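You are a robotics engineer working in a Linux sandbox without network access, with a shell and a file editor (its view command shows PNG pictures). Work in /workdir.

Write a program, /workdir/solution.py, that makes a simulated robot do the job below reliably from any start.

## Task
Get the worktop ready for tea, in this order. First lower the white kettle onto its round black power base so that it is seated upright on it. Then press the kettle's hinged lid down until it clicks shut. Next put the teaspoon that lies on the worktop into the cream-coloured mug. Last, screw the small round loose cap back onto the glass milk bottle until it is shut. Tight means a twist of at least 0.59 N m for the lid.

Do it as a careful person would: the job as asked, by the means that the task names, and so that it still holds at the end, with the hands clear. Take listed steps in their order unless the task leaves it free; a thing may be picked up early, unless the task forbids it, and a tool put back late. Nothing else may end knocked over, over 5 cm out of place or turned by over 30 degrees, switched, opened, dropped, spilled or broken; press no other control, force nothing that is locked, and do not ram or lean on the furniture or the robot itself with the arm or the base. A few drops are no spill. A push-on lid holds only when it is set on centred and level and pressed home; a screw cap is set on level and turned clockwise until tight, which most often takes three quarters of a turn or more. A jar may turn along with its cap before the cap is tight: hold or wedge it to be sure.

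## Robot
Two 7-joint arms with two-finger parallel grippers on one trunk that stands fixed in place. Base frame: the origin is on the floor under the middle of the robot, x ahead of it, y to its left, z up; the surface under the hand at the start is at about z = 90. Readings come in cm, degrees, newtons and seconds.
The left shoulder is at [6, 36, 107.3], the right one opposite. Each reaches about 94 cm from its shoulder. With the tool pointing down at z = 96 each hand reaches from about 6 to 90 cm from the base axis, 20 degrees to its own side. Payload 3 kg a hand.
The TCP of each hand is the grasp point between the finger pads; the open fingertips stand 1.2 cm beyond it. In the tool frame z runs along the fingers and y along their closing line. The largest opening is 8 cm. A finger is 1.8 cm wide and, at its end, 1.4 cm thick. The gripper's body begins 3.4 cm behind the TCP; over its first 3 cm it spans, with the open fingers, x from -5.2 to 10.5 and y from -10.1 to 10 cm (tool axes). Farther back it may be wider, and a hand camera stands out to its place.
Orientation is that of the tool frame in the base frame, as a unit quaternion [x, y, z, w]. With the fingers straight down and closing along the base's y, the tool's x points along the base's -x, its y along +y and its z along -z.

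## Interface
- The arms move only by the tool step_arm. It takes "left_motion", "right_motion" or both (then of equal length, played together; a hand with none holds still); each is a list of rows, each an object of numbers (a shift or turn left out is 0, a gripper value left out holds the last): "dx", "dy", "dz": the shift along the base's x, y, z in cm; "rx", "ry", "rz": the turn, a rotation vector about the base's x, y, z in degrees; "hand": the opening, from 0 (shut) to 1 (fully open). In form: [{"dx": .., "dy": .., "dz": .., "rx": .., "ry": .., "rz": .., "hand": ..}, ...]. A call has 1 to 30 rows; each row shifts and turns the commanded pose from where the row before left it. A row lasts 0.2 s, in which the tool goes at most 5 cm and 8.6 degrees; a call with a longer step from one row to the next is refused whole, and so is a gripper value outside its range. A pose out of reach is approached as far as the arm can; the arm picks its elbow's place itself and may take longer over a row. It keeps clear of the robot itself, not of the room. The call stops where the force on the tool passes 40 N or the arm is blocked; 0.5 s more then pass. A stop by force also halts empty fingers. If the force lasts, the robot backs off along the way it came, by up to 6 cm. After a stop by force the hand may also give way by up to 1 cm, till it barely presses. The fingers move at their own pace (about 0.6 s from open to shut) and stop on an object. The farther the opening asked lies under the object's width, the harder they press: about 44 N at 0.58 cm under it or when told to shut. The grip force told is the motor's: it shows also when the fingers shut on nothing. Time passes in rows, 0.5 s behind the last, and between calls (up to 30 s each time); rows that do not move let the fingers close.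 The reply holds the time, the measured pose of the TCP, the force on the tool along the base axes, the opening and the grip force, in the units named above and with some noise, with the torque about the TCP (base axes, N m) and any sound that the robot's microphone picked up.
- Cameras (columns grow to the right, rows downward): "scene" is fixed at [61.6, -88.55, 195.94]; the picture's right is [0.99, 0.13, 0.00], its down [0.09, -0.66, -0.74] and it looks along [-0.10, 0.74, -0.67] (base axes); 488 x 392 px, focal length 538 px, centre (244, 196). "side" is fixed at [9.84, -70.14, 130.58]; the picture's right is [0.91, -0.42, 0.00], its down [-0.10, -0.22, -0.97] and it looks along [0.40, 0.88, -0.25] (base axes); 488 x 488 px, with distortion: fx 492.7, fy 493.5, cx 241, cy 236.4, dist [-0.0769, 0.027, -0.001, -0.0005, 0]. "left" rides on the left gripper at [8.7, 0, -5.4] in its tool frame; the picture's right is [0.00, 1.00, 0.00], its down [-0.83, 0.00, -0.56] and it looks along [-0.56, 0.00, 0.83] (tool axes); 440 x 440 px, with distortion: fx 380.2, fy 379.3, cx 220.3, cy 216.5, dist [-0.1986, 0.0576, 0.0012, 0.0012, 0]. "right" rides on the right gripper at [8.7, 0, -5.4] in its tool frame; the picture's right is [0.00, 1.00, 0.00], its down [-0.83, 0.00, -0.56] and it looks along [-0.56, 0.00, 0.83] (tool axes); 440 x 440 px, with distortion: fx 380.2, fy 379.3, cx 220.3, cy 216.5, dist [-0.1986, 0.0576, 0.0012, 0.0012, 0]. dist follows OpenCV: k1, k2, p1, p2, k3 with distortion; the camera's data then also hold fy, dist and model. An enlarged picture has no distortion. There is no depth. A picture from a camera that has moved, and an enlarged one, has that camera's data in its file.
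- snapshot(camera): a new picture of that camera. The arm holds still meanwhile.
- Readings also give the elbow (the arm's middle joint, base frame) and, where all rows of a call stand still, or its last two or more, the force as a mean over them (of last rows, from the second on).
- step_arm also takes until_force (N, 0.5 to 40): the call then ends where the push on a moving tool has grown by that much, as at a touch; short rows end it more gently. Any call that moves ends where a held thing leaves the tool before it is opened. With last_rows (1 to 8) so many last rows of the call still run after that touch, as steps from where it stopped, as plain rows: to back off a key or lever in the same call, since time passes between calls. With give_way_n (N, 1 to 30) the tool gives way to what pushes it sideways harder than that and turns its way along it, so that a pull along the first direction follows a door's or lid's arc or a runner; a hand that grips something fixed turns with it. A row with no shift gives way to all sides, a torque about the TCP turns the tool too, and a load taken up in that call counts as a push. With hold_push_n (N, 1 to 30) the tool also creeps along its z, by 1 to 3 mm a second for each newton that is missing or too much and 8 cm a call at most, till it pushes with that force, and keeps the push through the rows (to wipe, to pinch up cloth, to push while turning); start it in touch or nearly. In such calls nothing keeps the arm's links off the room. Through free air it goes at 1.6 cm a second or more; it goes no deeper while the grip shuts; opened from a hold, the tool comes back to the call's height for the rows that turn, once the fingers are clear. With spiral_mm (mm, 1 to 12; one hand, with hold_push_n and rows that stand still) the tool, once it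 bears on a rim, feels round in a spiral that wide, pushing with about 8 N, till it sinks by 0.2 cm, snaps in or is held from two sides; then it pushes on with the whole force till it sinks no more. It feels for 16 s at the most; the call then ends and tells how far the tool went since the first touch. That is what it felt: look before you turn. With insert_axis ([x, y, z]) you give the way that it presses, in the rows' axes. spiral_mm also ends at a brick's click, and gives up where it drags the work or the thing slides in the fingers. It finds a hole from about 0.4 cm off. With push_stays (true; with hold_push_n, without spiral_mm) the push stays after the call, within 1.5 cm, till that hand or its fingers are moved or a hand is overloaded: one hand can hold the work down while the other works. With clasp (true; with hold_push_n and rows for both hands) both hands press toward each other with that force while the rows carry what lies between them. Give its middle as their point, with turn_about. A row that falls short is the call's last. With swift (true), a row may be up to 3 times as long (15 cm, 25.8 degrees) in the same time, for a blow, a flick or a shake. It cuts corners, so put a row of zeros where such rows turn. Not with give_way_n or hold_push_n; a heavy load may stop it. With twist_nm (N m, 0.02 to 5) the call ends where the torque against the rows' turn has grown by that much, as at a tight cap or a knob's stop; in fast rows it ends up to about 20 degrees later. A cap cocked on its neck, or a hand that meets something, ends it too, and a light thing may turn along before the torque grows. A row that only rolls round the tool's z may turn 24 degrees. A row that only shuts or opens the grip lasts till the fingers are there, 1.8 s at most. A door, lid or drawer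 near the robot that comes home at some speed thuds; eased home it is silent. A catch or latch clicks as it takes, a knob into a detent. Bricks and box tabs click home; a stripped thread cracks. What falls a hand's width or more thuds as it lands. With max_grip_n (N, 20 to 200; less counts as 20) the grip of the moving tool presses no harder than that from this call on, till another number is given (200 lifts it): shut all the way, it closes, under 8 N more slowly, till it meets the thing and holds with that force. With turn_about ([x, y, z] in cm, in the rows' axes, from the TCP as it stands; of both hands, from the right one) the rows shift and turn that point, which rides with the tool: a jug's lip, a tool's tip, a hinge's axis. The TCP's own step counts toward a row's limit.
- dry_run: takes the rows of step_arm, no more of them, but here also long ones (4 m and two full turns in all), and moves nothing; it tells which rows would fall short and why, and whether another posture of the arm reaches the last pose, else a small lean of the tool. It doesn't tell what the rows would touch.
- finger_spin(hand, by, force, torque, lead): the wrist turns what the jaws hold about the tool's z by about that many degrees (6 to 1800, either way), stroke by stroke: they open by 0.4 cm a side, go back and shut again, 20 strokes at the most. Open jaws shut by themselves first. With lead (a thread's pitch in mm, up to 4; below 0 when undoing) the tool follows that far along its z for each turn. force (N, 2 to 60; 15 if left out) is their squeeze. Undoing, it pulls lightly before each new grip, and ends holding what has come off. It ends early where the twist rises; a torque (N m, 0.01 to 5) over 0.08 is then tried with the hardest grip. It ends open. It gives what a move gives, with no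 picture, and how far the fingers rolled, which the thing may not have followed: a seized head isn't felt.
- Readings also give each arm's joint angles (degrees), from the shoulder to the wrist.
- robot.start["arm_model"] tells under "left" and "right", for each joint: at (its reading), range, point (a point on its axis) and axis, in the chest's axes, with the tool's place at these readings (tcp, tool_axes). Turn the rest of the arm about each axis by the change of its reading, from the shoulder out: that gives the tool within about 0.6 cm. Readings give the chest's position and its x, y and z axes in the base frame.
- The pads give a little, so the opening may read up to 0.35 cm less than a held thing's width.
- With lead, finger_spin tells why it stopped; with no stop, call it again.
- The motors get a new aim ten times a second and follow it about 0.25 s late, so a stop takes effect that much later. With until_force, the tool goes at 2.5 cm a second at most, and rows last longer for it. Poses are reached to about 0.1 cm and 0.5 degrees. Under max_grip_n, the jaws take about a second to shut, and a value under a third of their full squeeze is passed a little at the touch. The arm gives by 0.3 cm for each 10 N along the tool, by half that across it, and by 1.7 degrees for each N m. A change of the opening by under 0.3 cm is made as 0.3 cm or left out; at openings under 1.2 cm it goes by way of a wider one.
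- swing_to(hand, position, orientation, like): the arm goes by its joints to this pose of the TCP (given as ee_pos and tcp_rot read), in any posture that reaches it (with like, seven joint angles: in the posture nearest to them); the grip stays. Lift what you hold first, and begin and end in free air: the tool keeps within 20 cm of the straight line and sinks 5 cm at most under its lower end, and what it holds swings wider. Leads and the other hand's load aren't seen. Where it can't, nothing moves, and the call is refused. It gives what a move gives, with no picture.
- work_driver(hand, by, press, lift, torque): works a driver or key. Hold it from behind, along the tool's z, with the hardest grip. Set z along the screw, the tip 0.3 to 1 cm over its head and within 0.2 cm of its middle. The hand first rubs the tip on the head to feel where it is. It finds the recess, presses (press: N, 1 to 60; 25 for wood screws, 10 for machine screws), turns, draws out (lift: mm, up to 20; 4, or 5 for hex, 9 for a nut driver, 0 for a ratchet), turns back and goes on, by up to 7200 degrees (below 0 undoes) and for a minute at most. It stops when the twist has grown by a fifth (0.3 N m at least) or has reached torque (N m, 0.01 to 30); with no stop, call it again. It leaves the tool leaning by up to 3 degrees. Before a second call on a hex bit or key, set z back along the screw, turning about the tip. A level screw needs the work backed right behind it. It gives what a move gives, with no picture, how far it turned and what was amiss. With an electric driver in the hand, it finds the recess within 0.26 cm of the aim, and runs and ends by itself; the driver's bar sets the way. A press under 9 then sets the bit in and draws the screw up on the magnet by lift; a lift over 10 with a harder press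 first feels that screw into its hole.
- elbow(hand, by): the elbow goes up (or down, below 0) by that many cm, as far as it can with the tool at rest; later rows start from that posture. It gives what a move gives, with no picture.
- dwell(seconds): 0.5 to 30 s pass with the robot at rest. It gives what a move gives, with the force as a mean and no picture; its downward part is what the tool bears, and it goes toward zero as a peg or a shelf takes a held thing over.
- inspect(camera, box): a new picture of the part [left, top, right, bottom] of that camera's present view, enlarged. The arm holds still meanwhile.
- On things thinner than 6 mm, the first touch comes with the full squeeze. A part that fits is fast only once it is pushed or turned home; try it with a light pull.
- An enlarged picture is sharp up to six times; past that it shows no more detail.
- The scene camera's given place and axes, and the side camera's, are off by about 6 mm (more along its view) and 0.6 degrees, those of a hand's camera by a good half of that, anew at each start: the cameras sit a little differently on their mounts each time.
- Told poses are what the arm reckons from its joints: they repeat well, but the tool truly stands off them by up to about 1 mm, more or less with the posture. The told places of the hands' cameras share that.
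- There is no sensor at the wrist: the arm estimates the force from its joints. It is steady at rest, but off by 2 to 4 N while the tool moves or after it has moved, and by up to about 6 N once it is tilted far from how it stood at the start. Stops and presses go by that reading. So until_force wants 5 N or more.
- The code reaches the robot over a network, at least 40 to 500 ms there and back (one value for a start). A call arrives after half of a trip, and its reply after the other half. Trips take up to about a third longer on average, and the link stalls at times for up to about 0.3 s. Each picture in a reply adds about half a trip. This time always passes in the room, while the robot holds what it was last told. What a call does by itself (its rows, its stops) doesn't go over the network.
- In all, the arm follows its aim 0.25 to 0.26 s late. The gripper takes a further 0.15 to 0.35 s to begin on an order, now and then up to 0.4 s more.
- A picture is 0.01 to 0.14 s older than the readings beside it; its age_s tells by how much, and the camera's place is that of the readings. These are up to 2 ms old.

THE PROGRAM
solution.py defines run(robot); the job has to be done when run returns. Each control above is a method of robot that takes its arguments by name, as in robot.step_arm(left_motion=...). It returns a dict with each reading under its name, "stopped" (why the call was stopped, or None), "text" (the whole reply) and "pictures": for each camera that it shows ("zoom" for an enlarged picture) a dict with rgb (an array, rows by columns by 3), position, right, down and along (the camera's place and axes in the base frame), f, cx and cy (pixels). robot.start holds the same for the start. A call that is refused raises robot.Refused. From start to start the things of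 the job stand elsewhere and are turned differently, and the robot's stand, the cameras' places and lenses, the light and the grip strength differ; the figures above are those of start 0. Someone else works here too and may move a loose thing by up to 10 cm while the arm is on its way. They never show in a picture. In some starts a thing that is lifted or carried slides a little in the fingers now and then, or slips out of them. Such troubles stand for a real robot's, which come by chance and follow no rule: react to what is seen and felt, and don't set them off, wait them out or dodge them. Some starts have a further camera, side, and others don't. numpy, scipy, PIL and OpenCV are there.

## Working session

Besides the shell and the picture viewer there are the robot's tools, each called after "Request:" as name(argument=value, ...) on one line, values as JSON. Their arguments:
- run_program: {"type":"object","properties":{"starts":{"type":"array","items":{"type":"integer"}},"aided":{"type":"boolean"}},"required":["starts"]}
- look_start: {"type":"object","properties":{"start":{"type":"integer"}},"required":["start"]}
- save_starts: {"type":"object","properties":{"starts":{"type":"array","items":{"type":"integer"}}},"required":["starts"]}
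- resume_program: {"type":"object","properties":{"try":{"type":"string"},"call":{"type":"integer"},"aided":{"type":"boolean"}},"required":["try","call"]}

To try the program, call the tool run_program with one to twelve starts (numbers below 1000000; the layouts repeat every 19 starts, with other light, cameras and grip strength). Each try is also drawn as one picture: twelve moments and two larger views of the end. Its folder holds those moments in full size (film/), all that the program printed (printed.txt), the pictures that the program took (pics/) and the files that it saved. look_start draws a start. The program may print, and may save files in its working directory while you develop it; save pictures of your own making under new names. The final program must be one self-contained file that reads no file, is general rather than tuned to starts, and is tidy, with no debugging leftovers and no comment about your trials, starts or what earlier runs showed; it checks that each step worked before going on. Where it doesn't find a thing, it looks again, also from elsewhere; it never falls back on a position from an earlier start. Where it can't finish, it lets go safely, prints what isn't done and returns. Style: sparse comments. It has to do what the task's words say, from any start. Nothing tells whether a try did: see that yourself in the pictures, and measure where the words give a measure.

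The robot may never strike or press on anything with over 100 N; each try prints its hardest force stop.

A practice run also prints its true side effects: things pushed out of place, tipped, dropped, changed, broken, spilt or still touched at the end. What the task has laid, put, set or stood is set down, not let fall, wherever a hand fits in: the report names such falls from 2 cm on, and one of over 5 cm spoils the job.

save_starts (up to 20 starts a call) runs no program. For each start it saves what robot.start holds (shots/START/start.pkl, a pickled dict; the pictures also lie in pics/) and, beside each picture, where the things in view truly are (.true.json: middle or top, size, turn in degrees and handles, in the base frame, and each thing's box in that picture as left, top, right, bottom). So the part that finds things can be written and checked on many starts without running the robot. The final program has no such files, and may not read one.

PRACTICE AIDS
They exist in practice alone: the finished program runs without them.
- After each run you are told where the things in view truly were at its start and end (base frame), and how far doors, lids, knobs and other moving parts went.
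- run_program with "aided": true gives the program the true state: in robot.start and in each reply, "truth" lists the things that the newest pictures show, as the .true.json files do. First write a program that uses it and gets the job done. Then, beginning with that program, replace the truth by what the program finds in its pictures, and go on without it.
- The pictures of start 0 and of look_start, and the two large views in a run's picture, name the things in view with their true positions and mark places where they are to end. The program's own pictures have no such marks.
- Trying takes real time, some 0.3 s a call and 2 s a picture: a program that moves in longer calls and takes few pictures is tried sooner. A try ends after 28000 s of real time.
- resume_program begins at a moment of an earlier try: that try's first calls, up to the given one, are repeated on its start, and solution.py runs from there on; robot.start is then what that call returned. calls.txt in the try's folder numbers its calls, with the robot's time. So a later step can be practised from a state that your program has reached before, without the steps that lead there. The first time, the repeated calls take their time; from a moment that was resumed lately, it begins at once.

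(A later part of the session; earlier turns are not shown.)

```bash
cd /workdir; cat $(ls -d runs/* | tail -1)/printed.txt | sed "s/'size': \[[^]]*\], //; s/'name': //"
```

```text
route 2 err 2.0976217484988595
pre t 5.4 (8) p [ 50.01 -16.99 103.44] F [0.2, -0.4, -1.1] T [-0.1, -0.01, -0.08] w 8.0 ff 0.1 q [24, -9, 0, 135, 0, 54, -126] 
{'lid', 'centre': [50.0, -17.0, 90.6], 'yaw': -90.0, 'tilt': 0, 'foot_top_z': [90.0, 91.2]}
at t 8.3 (14) p [ 50.03 -17.05  91.33] F [-1.5, 0.3, 0.1] T [-0.32, -0.24, 0.05] w 8.0 ff 0.2 q [23, 3, 0, 141, 0, 36, -126] 
grip t 11.8 (19) p [ 50.03 -17.01  91.32] F [-1.74, 0.43, 0.17] T [-0.32, -0.24, 0.06] w 4.29 ff 17.8 q [23, 3, 0, 141, 0, 36, -126] 
over t 18.2 (29) p [ 61.15  -4.51 115.19] F [0.46, -0.69, 0.35] T [-0.12, -0.24, -0.16] w 4.28 ff 17.1 q [27, 14, 4, 89, -1, 78, -190] 
     {'lid', 'centre': [61.1, -4.5, 114.2], 'yaw': -18.0, 'tilt': 0, 'foot_top_z': [113.6, 114.9]}
     {'glass milk bottle', 'centre': [61.2, -4.5, 99.4], 'yaw': -58.0, 'tilt': 0, 'foot_top_z': [90.0, 108.8]}
over t 21.2 (37) p [ 61.17  -4.5  111.06] F [-0.3, -0.41, 0.98] T [-0.08, -0.08, -0.15] w 4.28 ff 17.4 q [26, 14, 4, 94, -1, 72, -190] 
     {'lid', 'centre': [61.1, -4.5, 110.1], 'yaw': -18.0, 'tilt': 0, 'foot_top_z': [109.5, 110.7]}
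     {'glass milk bottle', 'centre': [61.2, -4.5, 99.4], 'yaw': -58.0, 'tilt': 0, 'foot_top_z': [90.0, 108.8]}
  STOPPED step_arm stopped in row 14 (right hand): the force on the tool changed by as much as was asked; the commanded pose now lies on the row's line, as far along as the tool got
touch t 26.3 (49) p [ 61.22  -4.47 109.8 ] F [-0.41, -0.2, -0.28] T [-0.37, -0.05, -0.16] w 4.28 ff 17.3 q [26, 14, 4, 96, -1, 70, -190] 
     {'lid', 'centre': [61.2, -4.5, 108.8], 'yaw': -18.0, 'tilt': 0, 'foot_top_z': [108.2, 109.5]}
     {'glass milk bottle', 'centre': [61.2, -4.5, 99.4], 'yaw': -58.0, 'tilt': 0, 'foot_top_z': [90.0, 108.8]}
turn 30 t 28.2 (56) p [ 61.22  -4.48 109.76] F [-0.75, 0.06, 5.04] T [-0.24, 0.19, -0.05] w 4.28 ff 17.8 q [28, 14, 2, 96, 0, 70, -160] 
turn 60 t 29.9 (61) p [ 61.23  -4.5  109.72] F [-0.29, -0.33, 5.62] T [-0.26, -0.01, -0.01] w 4.28 ff 17.0 q [30, 14, 0, 96, 0, 70, -130] 
     {'lid', 'centre': [61.2, -4.5, 108.8], 'yaw': -78.0, 'tilt': 0, 'foot_top_z': [108.2, 109.4]}
     {'glass milk bottle', 'centre': [61.2, -4.5, 99.4], 'yaw': -58.0, 'tilt': 0, 'foot_top_z': [90.0, 108.8]}
turn 90 t 31.8 (68) p [ 61.22  -4.5  109.69] F [-0.2, -1.21, 6.22] T [-0.18, 0.06, 0.09] w 4.28 ff 17.2 q [32, 14, -2, 96, 0, 70, -100] 
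turn 120 t 33.4 (74) p [ 61.2   -4.49 109.65] F [-2.01, -0.7, 5.1] T [-0.21, -0.07, -0.01] w 4.28 ff 17.1 q [34, 14, -4, 96, 1, 70, -71] 
     {'lid', 'centre': [61.2, -4.5, 108.7], 'yaw': -138.0, 'tilt': 0, 'foot_top_z': [108.1, 109.3]}
     {'glass milk bottle', 'centre': [61.2, -4.5, 99.4], 'yaw': -58.0, 'tilt': 0, 'foot_top_z': [90.0, 108.8]}
turn 150 t 35.3 (81) p [ 61.19  -4.49 109.62] F [-1.03, 0.19, 4.95] T [-0.39, 0.12, -0.04] w 4.28 ff 16.8 q [36, 15, -6, 96, 1, 70, -41] 
turn 180 t 36.9 (87) p [ 61.2   -4.47 109.56] F [-0.44, 0.01, 4.97] T [-0.2, 0.02, 0.19] w 4.28 ff 17.0 q [38, 15, -9, 96, 2, 70, -11] 
     {'lid', 'centre': [61.2, -4.5, 108.6], 'yaw': 162.0, 'tilt': 0, 'foot_top_z': [108.0, 109.3]}
     {'glass milk bottle', 'centre': [61.2, -4.5, 99.4], 'yaw': -58.0, 'tilt': 0, 'foot_top_z': [90.0, 108.8]}
turn 210 t 38.9 (94) p [ 61.19  -4.46 109.53] F [-0.14, -1.21, 6.58] T [-0.24, 0.09, -0.09] w 4.28 ff 16.9 q [40, 15, -11, 96, 3, 70, 18] 
turn 240 t 40.7 (100) p [ 61.18  -4.47 109.53] F [-0.66, -0.85, 6.65] T [-0.24, 0.01, -0.11] w 4.28 ff 17.7 q [41, 15, -13, 96, 3, 70, 48] 
     {'lid', 'centre': [61.2, -4.5, 108.6], 'yaw': 102.0, 'tilt': 0, 'foot_top_z': [108.0, 109.2]}
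     {'glass milk bottle', 'centre': [61.2, -4.5, 99.4], 'yaw': -58.0, 'tilt': 0, 'foot_top_z': [90.0, 108.8]}
turn 270 t 42.5 (107) p [ 61.22  -4.48 109.52] F [-0.22, -0.43, 7.03] T [-0.13, 0.04, 0.11] w 4.28 ff 17.0 q [44, 15, -16, 96, 4, 70, 77] 
turn 300 t 44.2 (114) p [ 61.19  -4.53 109.51] F [-1.14, -0.51, 7.41] T [-0.39, -0.15, -0.16] w 4.28 ff 17.5 q [46, 15, -18, 96, 5, 70, 107] 
     {'lid', 'centre': [61.2, -4.5, 108.6], 'yaw': 43.0, 'tilt': 0, 'foot_top_z': [108.0, 109.2]}
     {'glass milk bottle', 'centre': [61.2, -4.5, 99.4], 'yaw': -110.0, 'tilt': 0, 'foot_top_z': [90.0, 108.8]}
     {'lid', 'centre': [61.2, -4.5, 108.6], 'yaw': 43.0, 'tilt': 0, 'foot_top_z': [108.0, 109.2]}
     {'glass milk bottle', 'centre': [61.2, -4.5, 99.4], 'yaw': -110.0, 'tilt': 0, 'foot_top_z': [90.0, 108.8]}
     {'lid', 'centre': [61.2, -4.5, 108.6], 'yaw': 43.0, 'tilt': 0, 'foot_top_z': [108.0, 109.2]}
     {'glass milk bottle', 'centre': [61.2, -4.5, 99.4], 'yaw': -110.0, 'tilt': 0, 'foot_top_z': [90.0, 108.8]}
```

```bash
cd /workdir; ls -la . src tools exp; cat src/a_head.py
```

```text
.:
total 44
drwxr-xr-x 10 agent agent 4096 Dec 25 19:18 .
drwxr-xr-x 22 root  root  4096 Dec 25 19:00 ..
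drwxr-xr-x  3 agent agent 4096 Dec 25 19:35 exp
drwxr-xr-x  2 agent agent 4096 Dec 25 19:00 pics
drwxr-xr-x 12 agent agent 4096 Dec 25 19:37 runs
drwxr-xr-x 22 agent agent 4096 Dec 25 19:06 shots
-rw-r--r--  1 agent agent 1272 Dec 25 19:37 solution.py
drwxr-xr-x  2 agent agent 4096 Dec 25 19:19 src
drwxr-xr-x  3 agent agent 4096 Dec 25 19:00 start0
drwxr-xr-x  3 agent agent 4096 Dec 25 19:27 tools
drwxr-xr-x  2 agent agent 4096 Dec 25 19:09 viz

exp:
total 16
drwxr-xr-x  3 agent agent 4096 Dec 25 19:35 .
drwxr-xr-x 10 agent agent 4096 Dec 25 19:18 ..
drwxr-xr-x  2 agent agent 4096 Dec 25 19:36 __pycache__
-rw-r--r--  1 agent agent 3509 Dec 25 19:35 lib.py

src:
total 28
drwxr-xr-x  2 agent agent  4096 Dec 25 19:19 .
drwxr-xr-x 10 agent agent  4096 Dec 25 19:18 ..
-rw-r--r--  1 agent agent  2470 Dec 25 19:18 a_head.py
-rw-r--r--  1 agent agent 10923 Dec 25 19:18 b_arm.py
-rw-r--r--  1 agent agent  3414 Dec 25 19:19 c_rig.py

tools:
total 40
drwxr-xr-x  3 agent agent 4096 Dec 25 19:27 .
drwxr-xr-x 10 agent agent 4096 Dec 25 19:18 ..
drwxr-xr-x  2 agent agent 4096 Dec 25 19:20 __pycache__
-rw-r--r--  1 agent agent 2396 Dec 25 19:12 cam.py
-rw-r--r--  1 agent agent  117 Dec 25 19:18 core.py
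-rw-r--r--  1 agent agent  749 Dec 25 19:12 grid.py
-rw-r--r--  1 agent agent  606 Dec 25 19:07 mont.py
-rw-r--r--  1 agent agent  725 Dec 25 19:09 room.py
-rw-r--r--  1 agent agent 2365 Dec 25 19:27 scan1.py
-rw-r--r--  1 agent agent  505 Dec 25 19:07 summ.py
"""Tea things: seat the kettle, shut its lid, put the teaspoon in the mug, cap the milk bottle.

Lengths are in cm, angles in degrees, forces in N, all in the robot's base frame.
"""
import itertools

import cv2
import numpy as np
from scipy import ndimage
from scipy.optimize import least_squares
from scipy.spatial.transform import Rotation

TOP = 90.0
UP = np.array([0.0, 0.0, 1.0])
HANDS = ("left", "right")
RNG = np.random.default_rng(1)


class Trouble(Exception):
    """A step did not go as planned."""


# ---------------------------------------------------------------- geometry

def norm(v):
    return np.linalg.norm(v, axis=-1)


def unit(v):
    v = np.asarray(v, float)
    return v / np.maximum(norm(v), 1e-9)[..., None]


def heading(angle):
    a = np.radians(angle)
    return np.stack([np.cos(a), np.sin(a), np.zeros_like(a)], -1)


def bearing(v):
    return np.degrees(np.arctan2(v[..., 1], v[..., 0]))


def wrap(angle):
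    return (angle + 180.0) % 360.0 - 180.0


def at_height(p, z):
    return np.array([p[0], p[1], z], float)


def turn(axis, angle):
    return Rotation.from_rotvec(np.radians(angle) * unit(axis)).as_matrix()


def turn_between(a, b):
    """Rotation vector, in degrees, that takes orientation a to b."""
    return np.degrees(Rotation.from_matrix(b @ np.swapaxes(a, -1, -2)).as_rotvec())


def frame(position, axes=np.eye(3)):
    T = np.eye(4)
    T[:3, :3], T[:3, 3] = axes, position
    return T


def apply(T, points):
    return np.asarray(points, float) @ T[:3, :3].T + T[:3, 3]


def shifted(T, by):
    return frame(T[:3, 3] + by, T[:3, :3])


def backed(T, distance):
    return shifted(T, -distance * T[:3, 2])


def tool_pose(position, azimuth, lean=0.0, roll=0.0):
    """Fingers lean from straight down toward the azimuth; at roll 0 the camera is on the underside."""
    axes = turn(UP, azimuth) @ turn([0, 1, 0], -lean) @ np.diag([-1.0, 1.0, -1.0]) @ turn(UP, roll)
    return frame(position, axes)


def between(a, b, step=2.5, angle=6.0):
    """Poses on the straight way from a (left out) to b."""
    shift, spin = b[:3, 3] - a[:3, 3], turn_between(a[:3, :3], b[:3, :3])
    n = int(max(1, np.ceil(norm(shift) / step), np.ceil(norm(spin) / angle)))
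    return [frame(a[:3, 3] + f * shift, turn(spin, f * norm(spin)) @ a[:3, :3])
            for f in np.arange(1, n + 1) / n]


def through(poses, step=2.5, angle=6.0):
    return [T for a, b in zip(poses, poses[1:]) for T in between(a, b, step, angle)]
```

```bash
cd /workdir; cat src/b_arm.py; cat src/c_rig.py
```

```text
# ---------------------------------------------------------------- arm model

# Balls (joint, x, y, z, radius) that cover the right arm at zero readings, from its shoulder.
LINK_BALLS = np.array([
    (1, 0, -7.5, 0, 6.0), (1, 0, -2, -6, 6.5), (1, 0, 0, -14, 6.5), (1, 0, 0, -24, 8.0),
    (2, 0, 7.5, 0, 6.0), (2, 0, 3, 6, 6.5), (2, 0, 0, 13, 6.2), (2, 0, 0, 19, 6.2),
    (3, 1, 1, 25, 6.2), (3, 5, 3.5, 29, 6.0), (3, 8.2, 6, 31.6, 5.8),
    (4, 8.2, -6, 31.6, 5.8), (4, 8.2, 0, 31.6, 5.8), (4, 4, -3.5, 35, 6.0), (4, 0.3, -0.5, 40, 6.2),
    (5, 0, 0.5, 47, 6.2), (5, 0, 5, 52, 4.8), (5, 0, 7.7, 57, 3.8), (5, 0, 8.7, 62.5, 4.0),
    (5, 0, 8.2, 70, 5.2), (5, 0, 3, 70, 5.5),
    (6, 0, -1, 70, 5.2), (6, -8.8, 0, 66, 5.0), (6, -7.5, 0, 71, 5.4), (7, -8.8, 0, 77, 4.8)], float)
# Balls (x, y, z, radius) in the tool frame: hand body, wrist buttons, camera and its mount.
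HAND_BALLS = np.array(
    [(0, y, -5.4, 2.3) for y in np.linspace(-8.2, 8.2, 7)]
    + [(0, y, -8.0, 3.0) for y in np.linspace(-7.6, 7.6, 5)]
    + [(0, 6.2, -12.2, 3.0), (0, -6.2, -12.2, 3.0), (9.0, 0, -5.8, 2.0), (6.0, 0, -7.8, 1.4)]
    + [(-4.0, y, z, 1.5) for y in (-1.0, 1.0) for z in (-5.6, -7.6)], float)


def finger_balls(opening):
    return np.array([(0, s * (opening / 2 + y), z, r) for s in (-1, 1)
                     for y, z, r in ((0.7, 0.3, 1.0), (1.2, -2.0, 1.4))], float)


class Arm:
    """Kinematics of one arm, for many postures at once."""

    def __init__(self, model, chest, mirrored):
        self.low, self.high = np.array(model["range"], float).T
        self.axes = unit(model["axis"])
        self.points = np.array(model["point"], float) + chest
        self.shoulder = self.points[0].copy()
        self.tcp = frame(np.array(model["tcp"]) + chest,
                         Rotation.from_matrix(np.array(model["tool_axes"]).T).as_matrix())
        links = self.links(-np.array(model["at"], float)[None])[0]
        self.axes = np.einsum("jab,jb->ja", links[:, :3, :3], self.axes)
        self.points = np.array([apply(T, p) for T, p in zip(links, self.points)])
        self.tcp = links[6] @ self.tcp
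        self.ball_link = LINK_BALLS[:, 0].astype(int) - 1
        self.ball_place = LINK_BALLS[:, 1:4] * [1, -1 if mirrored else 1, 1] + self.shoulder

    def links(self, q):
        a = np.radians(q)[..., None, None]
        K = np.cross(np.eye(3), self.axes[:, None, :])
        T = np.zeros(q.shape + (4, 4))
        T[..., :3, :3] = np.eye(3) + np.sin(a) * K + (1 - np.cos(a)) * (K @ K)
        T[..., :3, 3] = self.points - (T[..., :3, :3] @ self.points[..., None])[..., 0]
        T[..., 3, 3] = 1
        for j in range(1, 7):
            T[:, j] = T[:, j - 1] @ T[:, j]
        return T

    def pose(self, q):
        return self.links(np.asarray(q, float)[None])[0, 6] @ self.tcp

    def jacobian(self, q):
        """Tool poses and Jacobians per radian, with 30 cm of shift weighed like one radian."""
        links = self.links(q)
        tool = links[:, 6] @ self.tcp
        axes = (links[..., :3, :3] @ self.axes[..., None])[..., 0]
        points = (links[..., :3, :3] @ self.points[..., None])[..., 0] + links[..., :3, 3]
        J = np.concatenate([np.cross(axes, tool[:, None, :3, 3] - points) / 30, axes], -1)
        return tool, J.transpose(0, 2, 1)

    def solve(self, goal, q, rounds=40, damping=0.05):
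        """Damped least squares from the postures q; gives the postures and which of them arrived."""
        q = np.array(q, float)
        for k in range(rounds + 1):
            tool, J = self.jacobian(q)
            miss = np.concatenate([(goal[..., :3, 3] - tool[:, :3, 3]) / 30,
                                   np.radians(turn_between(tool[:, :3, :3], goal[..., :3, :3]))], -1)
            if k == rounds or norm(miss).max() < 3e-4:
                break
            miss *= np.minimum(1, 0.5 / np.maximum(norm(miss), 1e-9))[:, None]
            Jt = J.transpose(0, 2, 1)
            q += np.degrees(Jt @ np.linalg.solve(J @ Jt + damping ** 2 * np.eye(6), miss[..., None]))[..., 0]
            q = np.clip(q, self.low, self.high)
        return q, norm(miss) < 4e-3

    def postures(self, goal, near=None, tries=48):
        """Distinct postures that reach a pose."""
        seeds = RNG.uniform([-100, -60, -100, 25, -150, 0, self.low[6]],
                            [100, 80, 100, 160, 150, 160, self.high[6]], (tries, 7))
        if near is not None:
            seeds[:8] = near + RNG.normal(0, 15, (8, 7)) * (np.arange(8) > 0)[:, None]
        q, arrived = self.solve(goal, seeds)
        kept = []
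        for one in q[arrived]:
            if all(np.abs(one - other).max() > 10 for other in kept):
                kept.append(one)
        return np.array(kept).reshape(-1, 7)

    def follow(self, q, poses):
        """Postures (start, pose, joint) along a path, and for which starts it stays smooth and in reach."""
        track, good = [], np.ones(len(q), bool)
        for T in poses:
            new, arrived = self.solve(T, q, rounds=5, damping=0.02)
            good &= arrived & (np.abs(new - q).max(1) < 25)
            q = new
            track.append(q)
        return np.stack(track, 1), good

    def slack(self, q):
        return np.minimum(q - self.low, self.high - q).min(-1)

    def balls(self, q, carried):
        """Centres (posture, ball, xyz) and radii of the arm's balls, then of those riding on the tool."""
        links = self.links(q)
        own, tool = links[:, self.ball_link], links[:, 6] @ self.tcp
        centres = (own[..., :3, :3] @ self.ball_place[..., None])[..., 0] + own[..., :3, 3]
        riding = carried[:, :3] @ tool[:, :3, :3].transpose(0, 2, 1) + tool[:, None, :3, 3]
        return np.concatenate([centres, riding], 1), np.r_[LINK_BALLS[:, 4], carried[:, 3]]


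# ---------------------------------------------------------------- obstacles and path planning

class Obstacles:
    """Boxes in the room's frame, upright cylinders and balls."""

    def __init__(self, room, boxes=(), cylinders=(), balls=()):
        self.into_room = np.linalg.inv(room)
        self.boxes = np.array(boxes, float).reshape(-1, 3, 2)
        self.cylinders = np.array(cylinders, float).reshape(-1, 5)
        self.balls = np.array(balls, float).reshape(-1, 4)

    def distance(self, points):
        best = np.full(points.shape[:-1], 99.0)
        local = apply(self.into_room, points)
        for box in self.boxes:
            out = np.abs(local - box.mean(1)) - (box[:, 1] - box[:, 0]) / 2
            best = np.minimum(best, norm(np.maximum(out, 0)) + np.minimum(out.max(-1), 0))
        for x, y, radius, low, high in self.cylinders:
            side = np.hypot(points[..., 0] - x, points[..., 1] - y) - radius
            end = np.abs(points[..., 2] - (low + high) / 2) - (high - low) / 2
            best = np.minimum(best, np.hypot(np.maximum(side, 0), np.maximum(end, 0))
                              + np.minimum(np.maximum(side, end), 0))
        if len(self.balls):
            best = np.minimum(best, (spacing(points, self.balls[:, :3]) - self.balls[:, 3]).min(-1))
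        return best


def spacing(a, b):
    square = (a * a).sum(-1)[..., None] + (b * b).sum(-1)[..., None, :] - 2 * a @ np.swapaxes(b, -1, -2)
    return np.sqrt(np.maximum(square, 0))


class Space:
    """The room that one arm, its hand and its load have among the obstacles."""

    def __init__(self, arm, obstacles, opening=8.0, load=(), fingers=True):
        self.arm, self.obstacles = arm, obstacles
        tips = finger_balls(opening) if fingers else np.zeros((0, 4))
        self.carried = np.vstack([HAND_BALLS, tips, np.reshape(load, (-1, 4))])

    def clearance(self, q):
        """Least gap for each posture; the arm's links count with an extra margin."""
        centres, radii = self.arm.balls(q.reshape(-1, 7), self.carried)
        n = len(LINK_BALLS)
        gaps = self.obstacles.distance(centres[:, 4:]) - radii[4:]
        gaps[:, :n - 4] -= 1.0
        least = gaps.min(1)
        for near, far, allowed in ((slice(0, 8), slice(19, None), -1.5), (slice(8, 19), slice(n, None), 0.0)):
            own = spacing(centres[:, near], centres[:, far]) - radii[near, None] - radii[far]
            least = np.minimum(least, own.min((1, 2)) + allowed)
        return least.reshape(q.shape[:-1])

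    def tool_clearance(self, poses):
        poses = np.reshape(poses, (-1, 4, 4))
        centres = self.carried[:, :3] @ poses[:, :3, :3].transpose(0, 2, 1) + poses[:, None, :3, 3]
        return (self.obstacles.distance(centres) - self.carried[:, 3]).min(1)

    def route(self, start, goal, margin=2.5, rounds=1500):
        """Postures from start to goal, joined by straight joint moves (bidirectional RRT), or None."""
        ends = self.clearance(np.array([start, goal])) - 0.15

        def free(a, b):
            q = np.linspace(a, b, int(np.abs(b - a).max() / 2.0) + 2)
            need = np.minimum(margin, np.minimum(ends[0] + 0.08 * norm(q - start),
                                                 ends[1] + 0.08 * norm(q - goal)))
            return (self.clearance(q) >= need).all()

        def grow(tree, target):
            nodes, parents = tree
            i = int(np.argmin(norm(np.array(nodes) - target)))
            new = nodes[i] + (target - nodes[i]) * min(1.0, RNG.uniform(15, 70) / max(norm(target - nodes[i]), 1e-6))
            if not free(nodes[i], new):
                return None
            nodes.append(new)
            parents.append(i)
            return new

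        def chain(tree):
            i, out = len(tree[0]) - 1, []
            while i >= 0:
                out.append(tree[0][i])
                i = tree[1][i]
            return out

        if free(start, goal):
            return [start, goal]
        trees = [([start], [-1]), ([goal], [-1])]
        for k in range(rounds):
            spread = 30 + 0.1 * k
            target = start + RNG.uniform() * (goal - start) + RNG.normal(0, spread, 7)
            new = grow(trees[k % 2], np.clip(target, self.arm.low + 4, self.arm.high - 4))
            reached = new
            while reached is not None:
                reached = grow(trees[1 - k % 2], new)
                if reached is not None and norm(reached - new) < 1e-6:
                    return self.shorten(chain(trees[0])[::-1] + chain(trees[1])[1:], free)
        return None

    @staticmethod
    def shorten(path, free):
        for _ in range(40):
            if len(path) < 3:
                break
            i, j = np.sort(RNG.choice(len(path) - 1, 2, replace=False))
            a, b = (path[k] + RNG.uniform() * (path[k + 1] - path[k]) for k in (i, j))
            if free(a, b):
                path = path[:i + 1] + [a, b] + path[j + 1:]
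        out, i = [path[0]], 0
        while i < len(path) - 1:
            i = next(j for j in range(len(path) - 1, i, -1) if j == i + 1 or free(path[i], path[j]))
            out.append(path[i])
        return out


# ---------------------------------------------------------------- the robot

class Rig:
    """The robot's controls, in poses and postures."""

    def __init__(self, robot):
        self.robot, self.read = robot, dict(robot.start)
        chest = np.array(robot.start["chest position"])
        self.arms = {hand: Arm(robot.start["arm_model"][hand], chest, hand == "left") for hand in HANDS}

    def call(self, name, **arguments):
        try:
            reply = getattr(self.robot, name)(**arguments)
        except self.robot.Refused as refusal:
            raise Trouble(f"{name} was refused: {refusal}") from refusal
        self.read.update(reply)
        return reply

    def pose(self, hand):
        return frame(self.read[hand + "_ee_pos"], Rotation.from_quat(self.read[hand + "_tcp_rot"]).as_matrix())

    def joints(self, hand):
        return np.array(self.read[hand + "_joint angles"], float)

    def opening(self, hand):
        return self.read[hand + "_gripper_width"]

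    def force(self, hand, seconds=0.6):
        return np.array(self.call("dwell", seconds=seconds)[hand + "_mean force"])

    def rows(self, hand, rows, **options):
        return self.call("step_arm", **{hand + "_motion": rows}, **options)

    def grip(self, hand, opening, limit=200):
        self.rows(hand, [{"hand": float(np.clip(opening / 8, 0, 1))}, {}, {}], max_grip_n=limit)
        return self.opening(hand)

    def glide(self, hand, poses, **options):
        """Takes the tool through the poses, one a row; gives the last reply."""
        rows = []
        for a, b in zip([self.pose(hand)] + poses, poses):
            for c, d in itertools.pairwise([a] + between(a, b, 4.8, 8.3)):
                change = np.r_[d[:3, 3] - c[:3, 3], turn_between(c[:3, :3], d[:3, :3])]
                rows.append(dict(zip(("dx", "dy", "dz", "rx", "ry", "rz"), map(float, change))))
        for part in np.array_split(np.arange(len(rows)), -(-len(rows) // 30)):
            reply = self.rows(hand, [rows[i] for i in part], **options)
            if reply["stopped"]:
                break
        return reply

    def line(self, hand, goal, step=2.5, angle=6.0, **options):
        return self.glide(hand, between(self.pose(hand), goal, step, angle), **options)

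    def swing(self, hand, q):
        goal = self.arms[hand].pose(q)
        return self.call("swing_to", hand=hand, position=goal[:3, 3].tolist(), like=[float(a) for a in q],
                         orientation=Rotation.from_matrix(goal[:3, :3]).as_quat().tolist())

    def travel(self, hand, path):
        """Follows a joint path in swings that each keep near their straight line."""
        arm = self.arms[hand]
        for a, b in itertools.pairwise(path):
            for n in itertools.count(int(np.abs(b - a).max() // 100) + 1):
                q = np.linspace(a, b, 8 * n + 1)
                tips = (arm.links(q)[:, 6] @ arm.tcp)[:, :3, 3]
                parts = [tips[8 * k:8 * k + 9] for k in range(n)]
                if all(norm(p - np.linspace(p[0], p[-1], 9)).max() < 9
                       and p[:, 2].min() > min(p[0, 2], p[-1, 2]) - 3 for p in parts):
                    break
            for stop in q[8::8]:
                reply = self.swing(hand, stop)
                if reply["stopped"] or np.abs(self.joints(hand) - stop).max() > 15:
                    raise Trouble(f"the {hand} arm left its way: {reply['stopped']}")
```

```bash
cd /workdir; cat exp/lib.py tools/cam.py tools/core.py tools/grid.py tools/scan1.py; cat solution.py
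```

```text
import sys,time; sys.path.insert(0,'/workdir/tools')
from core import *
from cam import Cam
np.set_printoptions(precision=2,suppress=True,linewidth=200)
BOXES=[[(0,50),(-300,50),(0,300)],[(-300,50),(0,50),(0,300)],[(-73,0),(-300,0),(0,90)],[(-33,0),(-140,-54),(142,300)],[(-29,0),(-140,-54),(140,300)],[(-38,0),(-140,-85),(146,300)],[(-21,0),(-60,0),(148,300)],[(-10,0),(-60,0),(131,300)],
       [(-49,0),(-130,-72),(90,105)],[(-46,-23),(-50,-31),(90,92)],[(-21,0),(-75,-44),(90,106)],[(-45,-37),(-12,-4),(90,96)]]
class B(Rig):
    def __init__(s,robot,corner,ang=0):
        Rig.__init__(s,robot); s.room=frame([*corner,0],turn(UP,ang)); s.t0=time.time()
    def call(s,name,**k):
        r=Rig.call(s,name,**k); s.last=r
        if r['stopped']: print('  STOPPED',name,r['stopped'])
        return r
    def show(s,h,tag=''):
        r=s.last
        extra={k:v for k,v in r.items() if not k.startswith(('left_','right_','chest','truth','pictures','text','left joints','right joints','stop','hardest')) and k not in('t',)}
        print(tag,'t',r.get('t'),'(%.0f)'%(time.time()-s.t0),'p',s.pose(h)[:3,3],'F',r.get(h+'_mean force',r.get(h+'_force')),'T',r.get(h+'_wrist_torque'),'w',r.get(h+'_gripper_width'),'ff',r.get(h+'_finger_force'),'q',np.round(s.joints(h)).astype(int).tolist(),extra or '')
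    def snap(s,c): return Cam(s.call('snapshot',camera=c)['pictures'][c])
    def zoom(s,c,P,rad,cam=None):
        if cam is None: cam=Cam(s.robot.start['pictures'][c]) if c in('side','scene') and c in s.robot.start['pictures'] else s.snap(c)
        u=cam.project(P); w=rad*cam.fx/np.linalg.norm(P-cam.pos)
        H,W=cam.rgb.shape[:2]; w=min(w,H/2-1); u=np.clip(u,w,[W-w,H-w])
        return Cam(s.call('inspect',camera=c,box=[int(u[0]-w),int(u[1]-w),int(u[0]+w),int(u[1]+w)])['pictures']['zoom'])
    def thing(s,n):
        for t in s.read['truth']:
            if t['name']==n: return t
    def space(s,h,cyl=(),**k):
        o=HANDS[1-HANDS.index(h)]
        c,r=s.arms[o].balls(s.joints(o)[None],np.vstack([HAND_BALLS,finger_balls(8)]))
        return Space(s.arms[h],Obstacles(s.room,BOXES,list(cyl)+[(-13,0,7,0,165)],np.c_[c[0],r+2]),**k)
    def plan(s,h,poses,sp,sp2=None):
        A=s.arms[h]; q=A.postures(poses[0],s.joints(h),100)
        tr,g=A.follow(q,through(poses,3,8) if len(poses)>1 else poses)
        c=np.minimum(sp.clearance(q),(sp2 or sp).clearance(tr).min(1)); sl=A.slack(tr).min(1)
        sc=np.minimum(c,4)+np.minimum(sl,20)*.15-norm(q-s.joints(h))*.005-100*~g
        i=np.argmax(sc); print('plan',len(q),g.sum(),c[i],sl[i],q[i].round()); assert g[i] and c[i]>-0.5
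        return q[i]
    def go(s,h,q,sp):
        p=sp.route(s.joints(h),q); s.travel(h,p); print('route',len(p),'err',np.abs(s.joints(h)-q).max())
TIMER={0:(69,48),1:(69,53),2:(64,58),3:(69,53),4:(64,48),6:(69,48),7:(74,48),8:(69,53),9:(69,53),10:(69,48),11:(74,48),12:(74,53),13:(74,48),14:(69,53),16:(64,48),17:(64,48),18:(69,53)}
def corner(s):
    s%=19
    return ((44,124.2),45) if s in(5,15) else ((TIMER[s][0]+40.5,TIMER[s][1]+7.5),0)
def cyls(th):
    k=th['kettle']; d=heading(k['yaw']); ax=np.array([*k['centre'][:2],90])-3.1*d
    m=th['mug']; mc=np.array(m['centre'])-1.9*heading(m['yaw']); b=th['glass milk bottle']['centre']
    kc=[(*ax[:2],7.8,90,98),(*ax[:2],7.0,98,110),(*(ax+12.6*d)[:2],1.5,93,109)]+[(*(ax+5.8*d+s*np.cross(UP,d))[:2],2,110,121) for s in(-4,0,4)]
    return ax,kc,[(*mc[:2],4,90,99.5),(*(mc+5.5*heading(m['yaw']))[:2],2.2,92,99),(*b[:2],3.6,90,102),(*b[:2],2.4,102,109)]
import numpy as np, cv2, pickle, json
class Cam:
    def __init__(s,p):
        s.rgb=p.get('rgb'); s.pos=np.array(p['position'],float)
        R=np.array([p['right'],p['down'],p['along']],float)
        u,_,v=np.linalg.svd(R); s.R=u@v
        s.fx=p['f']; s.fy=p.get('fy',p['f']); s.cx=p['cx']; s.cy=p['cy']
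        s.d=np.array(p.get('dist',[0]*5),float)
    def project(s,P):
        q=(np.asarray(P,float)-s.pos)@s.R.T
        z=np.maximum(q[...,2],1e-3); x=q[...,0]/z; y=q[...,1]/z
        r2=np.minimum(x*x+y*y,4); k1,k2,p1,p2,k3=s.d
        g=1+r2*(k1+r2*(k2+r2*k3))
        return np.stack([s.fx*(x*g+2*p1*x*y+p2*(r2+2*x*x))+s.cx, s.fy*(y*g+p1*(r2+2*y*y)+2*p2*x*y)+s.cy],-1)
    def ray(s,uv):
        uv=np.asarray(uv,float); xd=(uv[...,0]-s.cx)/s.fx; yd=(uv[...,1]-s.cy)/s.fy
        x,y=xd,yd; k1,k2,p1,p2,k3=s.d
        for _ in range(12):
            r2=x*x+y*y; g=1+r2*(k1+r2*(k2+r2*k3))
            x,y=(xd-2*p1*x*y-p2*(r2+2*x*x))/g,(yd-p1*(r2+2*y*y)-2*p2*x*y)/g
        d=np.stack([x,y,np.ones_like(x)],-1)@s.R
        return d/np.linalg.norm(d,axis=-1,keepdims=True)
    def hit(s,uv,z):
        d=s.ray(uv); return s.pos+d*((z-s.pos[2])/d[...,2:3])
def load(s):
    return pickle.load(open(f'/workdir/shots/{s}/start.pkl','rb'))
def loadpic(path):
    p=json.load(open(path[:-4]+'.json')); p['rgb']=cv2.imread(path)[:,:,::-1].copy(); return Cam(p)
def tri(cams,uvs):
    A=np.zeros((3,3));b=np.zeros(3)
    for c,u in zip(cams,uvs):
        d=c.ray(u);M=np.eye(3)-np.outer(d,d);A+=M;b+=M@c.pos
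    return np.linalg.solve(A,b)
def plane_view(cam,origin,u,v,ur,vr,ppc,step=2):
    us=np.arange(ur[0],ur[1],1/ppc); vs=np.arange(vr[1],vr[0],-1/ppc)
    U,V=np.meshgrid(us,vs); P=np.asarray(origin)+U[...,None]*np.asarray(u)+V[...,None]*np.asarray(v)
    m=cam.project(P).astype(np.float32)
    im=cv2.remap(cam.rgb,m[...,0],m[...,1],cv2.INTER_CUBIC)
    im=(255*(im/255.)**0.7).astype(np.uint8)
    o=im.copy()
    for a in range(int(np.ceil(ur[0]/step))*step,int(ur[1])+1,step):
        x=int(round((a-ur[0])*ppc)); cv2.line(o,(x,0),(x,o.shape[0]),(0,255,255),1); cv2.putText(im,str(a),(x+1,10),0,0.4,(255,255,0),1)
    for a in range(int(np.ceil(vr[0]/step))*step,int(vr[1])+1,step):
        y=int(round((vr[1]-a)*ppc)); cv2.line(o,(0,y),(o.shape[1],y),(0,255,255),1); cv2.putText(im,str(a),(0,y-1),0,0.4,(255,255,0),1)
    return cv2.addWeighted(im,0.8,o,0.2,0)[:,:,::-1].copy()
import glob
for _f in sorted(glob.glob('/workdir/src/*.py')):
    exec(compile(open(_f).read(),_f,'exec'),globals())
import sys,cv2,numpy as np,glob
def grid(ims,cols,size=None):
    if size: ims=[cv2.resize(i,(size,int(i.shape[0]*size/i.shape[1])),interpolation=cv2.INTER_AREA if size<i.shape[1] else cv2.INTER_CUBIC) for i in ims]
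    h=max(i.shape[0] for i in ims); w=max(i.shape[1] for i in ims)
    rows=(len(ims)+cols-1)//cols
    o=np.zeros((rows*h,cols*w,3),np.uint8)
    for k,i in enumerate(ims): o[k//cols*h:k//cols*h+i.shape[0],k%cols*w:k%cols*w+i.shape[1]]=i
    return o
if __name__=='__main__':
    cols=int(sys.argv[1]); size=int(sys.argv[2]); fs=sys.argv[3:]
    ims=[]
    for f in fs:
        i=cv2.imread(f); cv2.putText(i,f.split('/')[-1][:-4],(3,14),0,0.5,(0,255,255),1); ims.append(i)
    cv2.imwrite('/workdir/viz/a.png',grid(ims,cols,size))
import sys; sys.path.insert(0,'/workdir/exp')
from lib import *
from cam import load
import json,glob
def truth(s):
    th={}
    for f in glob.glob(f'/workdir/shots/{s}/pics/*.true.json'):
        for t in json.load(open(f))['things']: th[t['name']]=t
    return th
KB=np.array([(*(6.2*heading(a))[:2],1.6,1.6) for a in range(0,360,36)]+[(0,0,8,7.5),(0,0,14,6.8),(-6.5,0,19,1.5),(5.5,0,26,5.5),(12.7,0,6,1.4),(12.5,0,11,1.4),(5.6,-9.6,2.3,1.7)])
if __name__=='__main__':
  for s in range(19):
    d=load(s); th=truth(s); A=Arm(d['arm_model']['left'],np.array(d['chest position']),True)
    c,ang=corner(s); room=frame([*c,0],turn(UP,ang)); ax,kc,oc=cyls(th); yaw=th['kettle']['yaw']; base=np.array(th['kettle base']['top'])
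    pole=[(-13,0,7,0,165)]
    K0=frame(ax,turn(UP,yaw)); res=[]; t0=time.time(); ng=0
    for al in (-80,-60,60,80):
      for roll in (90,-90):
        g=tool_pose([9,0,18],al+180,90,roll); G=K0@g
        sp=Space(A,Obstacles(room,BOXES,kc+oc+pole),4.6,fingers=False)
        q=A.postures(backed(G,7),tries=60)
        if not len(q): continue
        tr,ok=A.follow(q,through([backed(G,7),G,shifted(G,9*UP)],3,8)); cl=sp.clearance(tr[:,:3]).min(1)
        ok&=(cl>0.3)&(A.slack(tr).min(1)>3)
        if not ok.any(): continue
        ng+=1
        q=tr[ok,-1]
        load_=np.c_[apply(np.linalg.inv(g),KB[:,:3]),KB[:,3]]
        sp=Space(A,Obstacles(room,BOXES,oc+pole),2.5,load_)
        best=None
        for az in bearing(base-A.shoulder)+np.array([-45,-25,0,25,45]):
          dy=wrap(az-(yaw+al+180))
          for dyy in (dy,):
           for early in (0,1):
            Ks=[]
            n=int(max(norm(base-ax)/4,abs(dyy)/8))+1+early*5
            for f in np.arange(1,n+1)/n:
                fr=min(1,f*2) if early else f
                Ks.append(frame(at_height(ax+(base-ax)*f,99),turn(UP,yaw+dyy*fr))@g)
            Ks+=between(Ks[-1],shifted(Ks[-1],-6.5*UP),4)
            if sp.tool_clearance(Ks).min()<0.3: continue
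            tr,ok=A.follow(q,Ks); cl=sp.clearance(tr).min(1); sl=A.slack(tr).min(1); ok&=(cl>0.3)&(sl>2)
            if ok.any():
                i=np.argmax(np.where(ok,cl,-9))
                if best is None or cl[i]>best[0]: best=(round(cl[i],1),int(sl[i]),int(az),early)
        if best: res.append((al,roll,*map(float,best)))
    print(s,'yaw',yaw,'grasps',ng,res,'%.0fs'%(time.time()-t0),flush=True)
import sys; sys.path.insert(0,'/workdir/exp')
from lib import *
def run(robot):
    b=B(robot,*corner(4)); h='right'
    th={t['name']:t for t in robot.start['truth']}
    ax,kc,oc=cyls(th); bt=np.array(th['glass milk bottle']['centre']); bt[2]=108.8
    cap=np.array([50,-17,91.4])
    def kt(): 
        b.zoom('side',bt-3*UP,7)
        for n in('lid','glass milk bottle'): print('    ',b.thing(n))
    G=tool_pose(cap,150); P=tool_pose(bt+[0,0,0.4],220)
    sp=b.space(h,kc+oc)
    q=b.arms[h].solve(shifted(G,12*UP),[[22,3,2,141,0,36,-126]])[0][0]
    b.go(h,q,sp); b.show(h,'pre'); c=b.snap(h); b.zoom(h,cap,3.5,c); print(b.thing('lid'))
    b.line(h,G,1.5); b.show(h,'at'); b.snap(h)
    b.grip(h,0,20); b.show(h,'grip')
    b.glide(h,through([G,shifted(G,25*UP),shifted(P,6*UP)])); b.force(h); b.show(h,'over'); c=b.snap(h); b.zoom(h,bt,3.5,c); kt()
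    b.line(h,shifted(P,1.8*UP)); b.force(h); b.show(h,'over'); b.snap(h); kt()
    b.line(h,shifted(P,-1*UP),0.15,until_force=6); b.force(h); b.show(h,'touch'); kt()
    for i in range(10):
        b.rows(h,[{'rz':-10}]*3+[{},{}],hold_push_n=6,twist_nm=0.7); b.show(h,'turn %d'%(30*i+30))
        if i%2==1: kt()
        if b.last['stopped']: break
    kt()
    b.grip(h,6); b.line(h,shifted(b.pose(h),5*UP)); kt()
```

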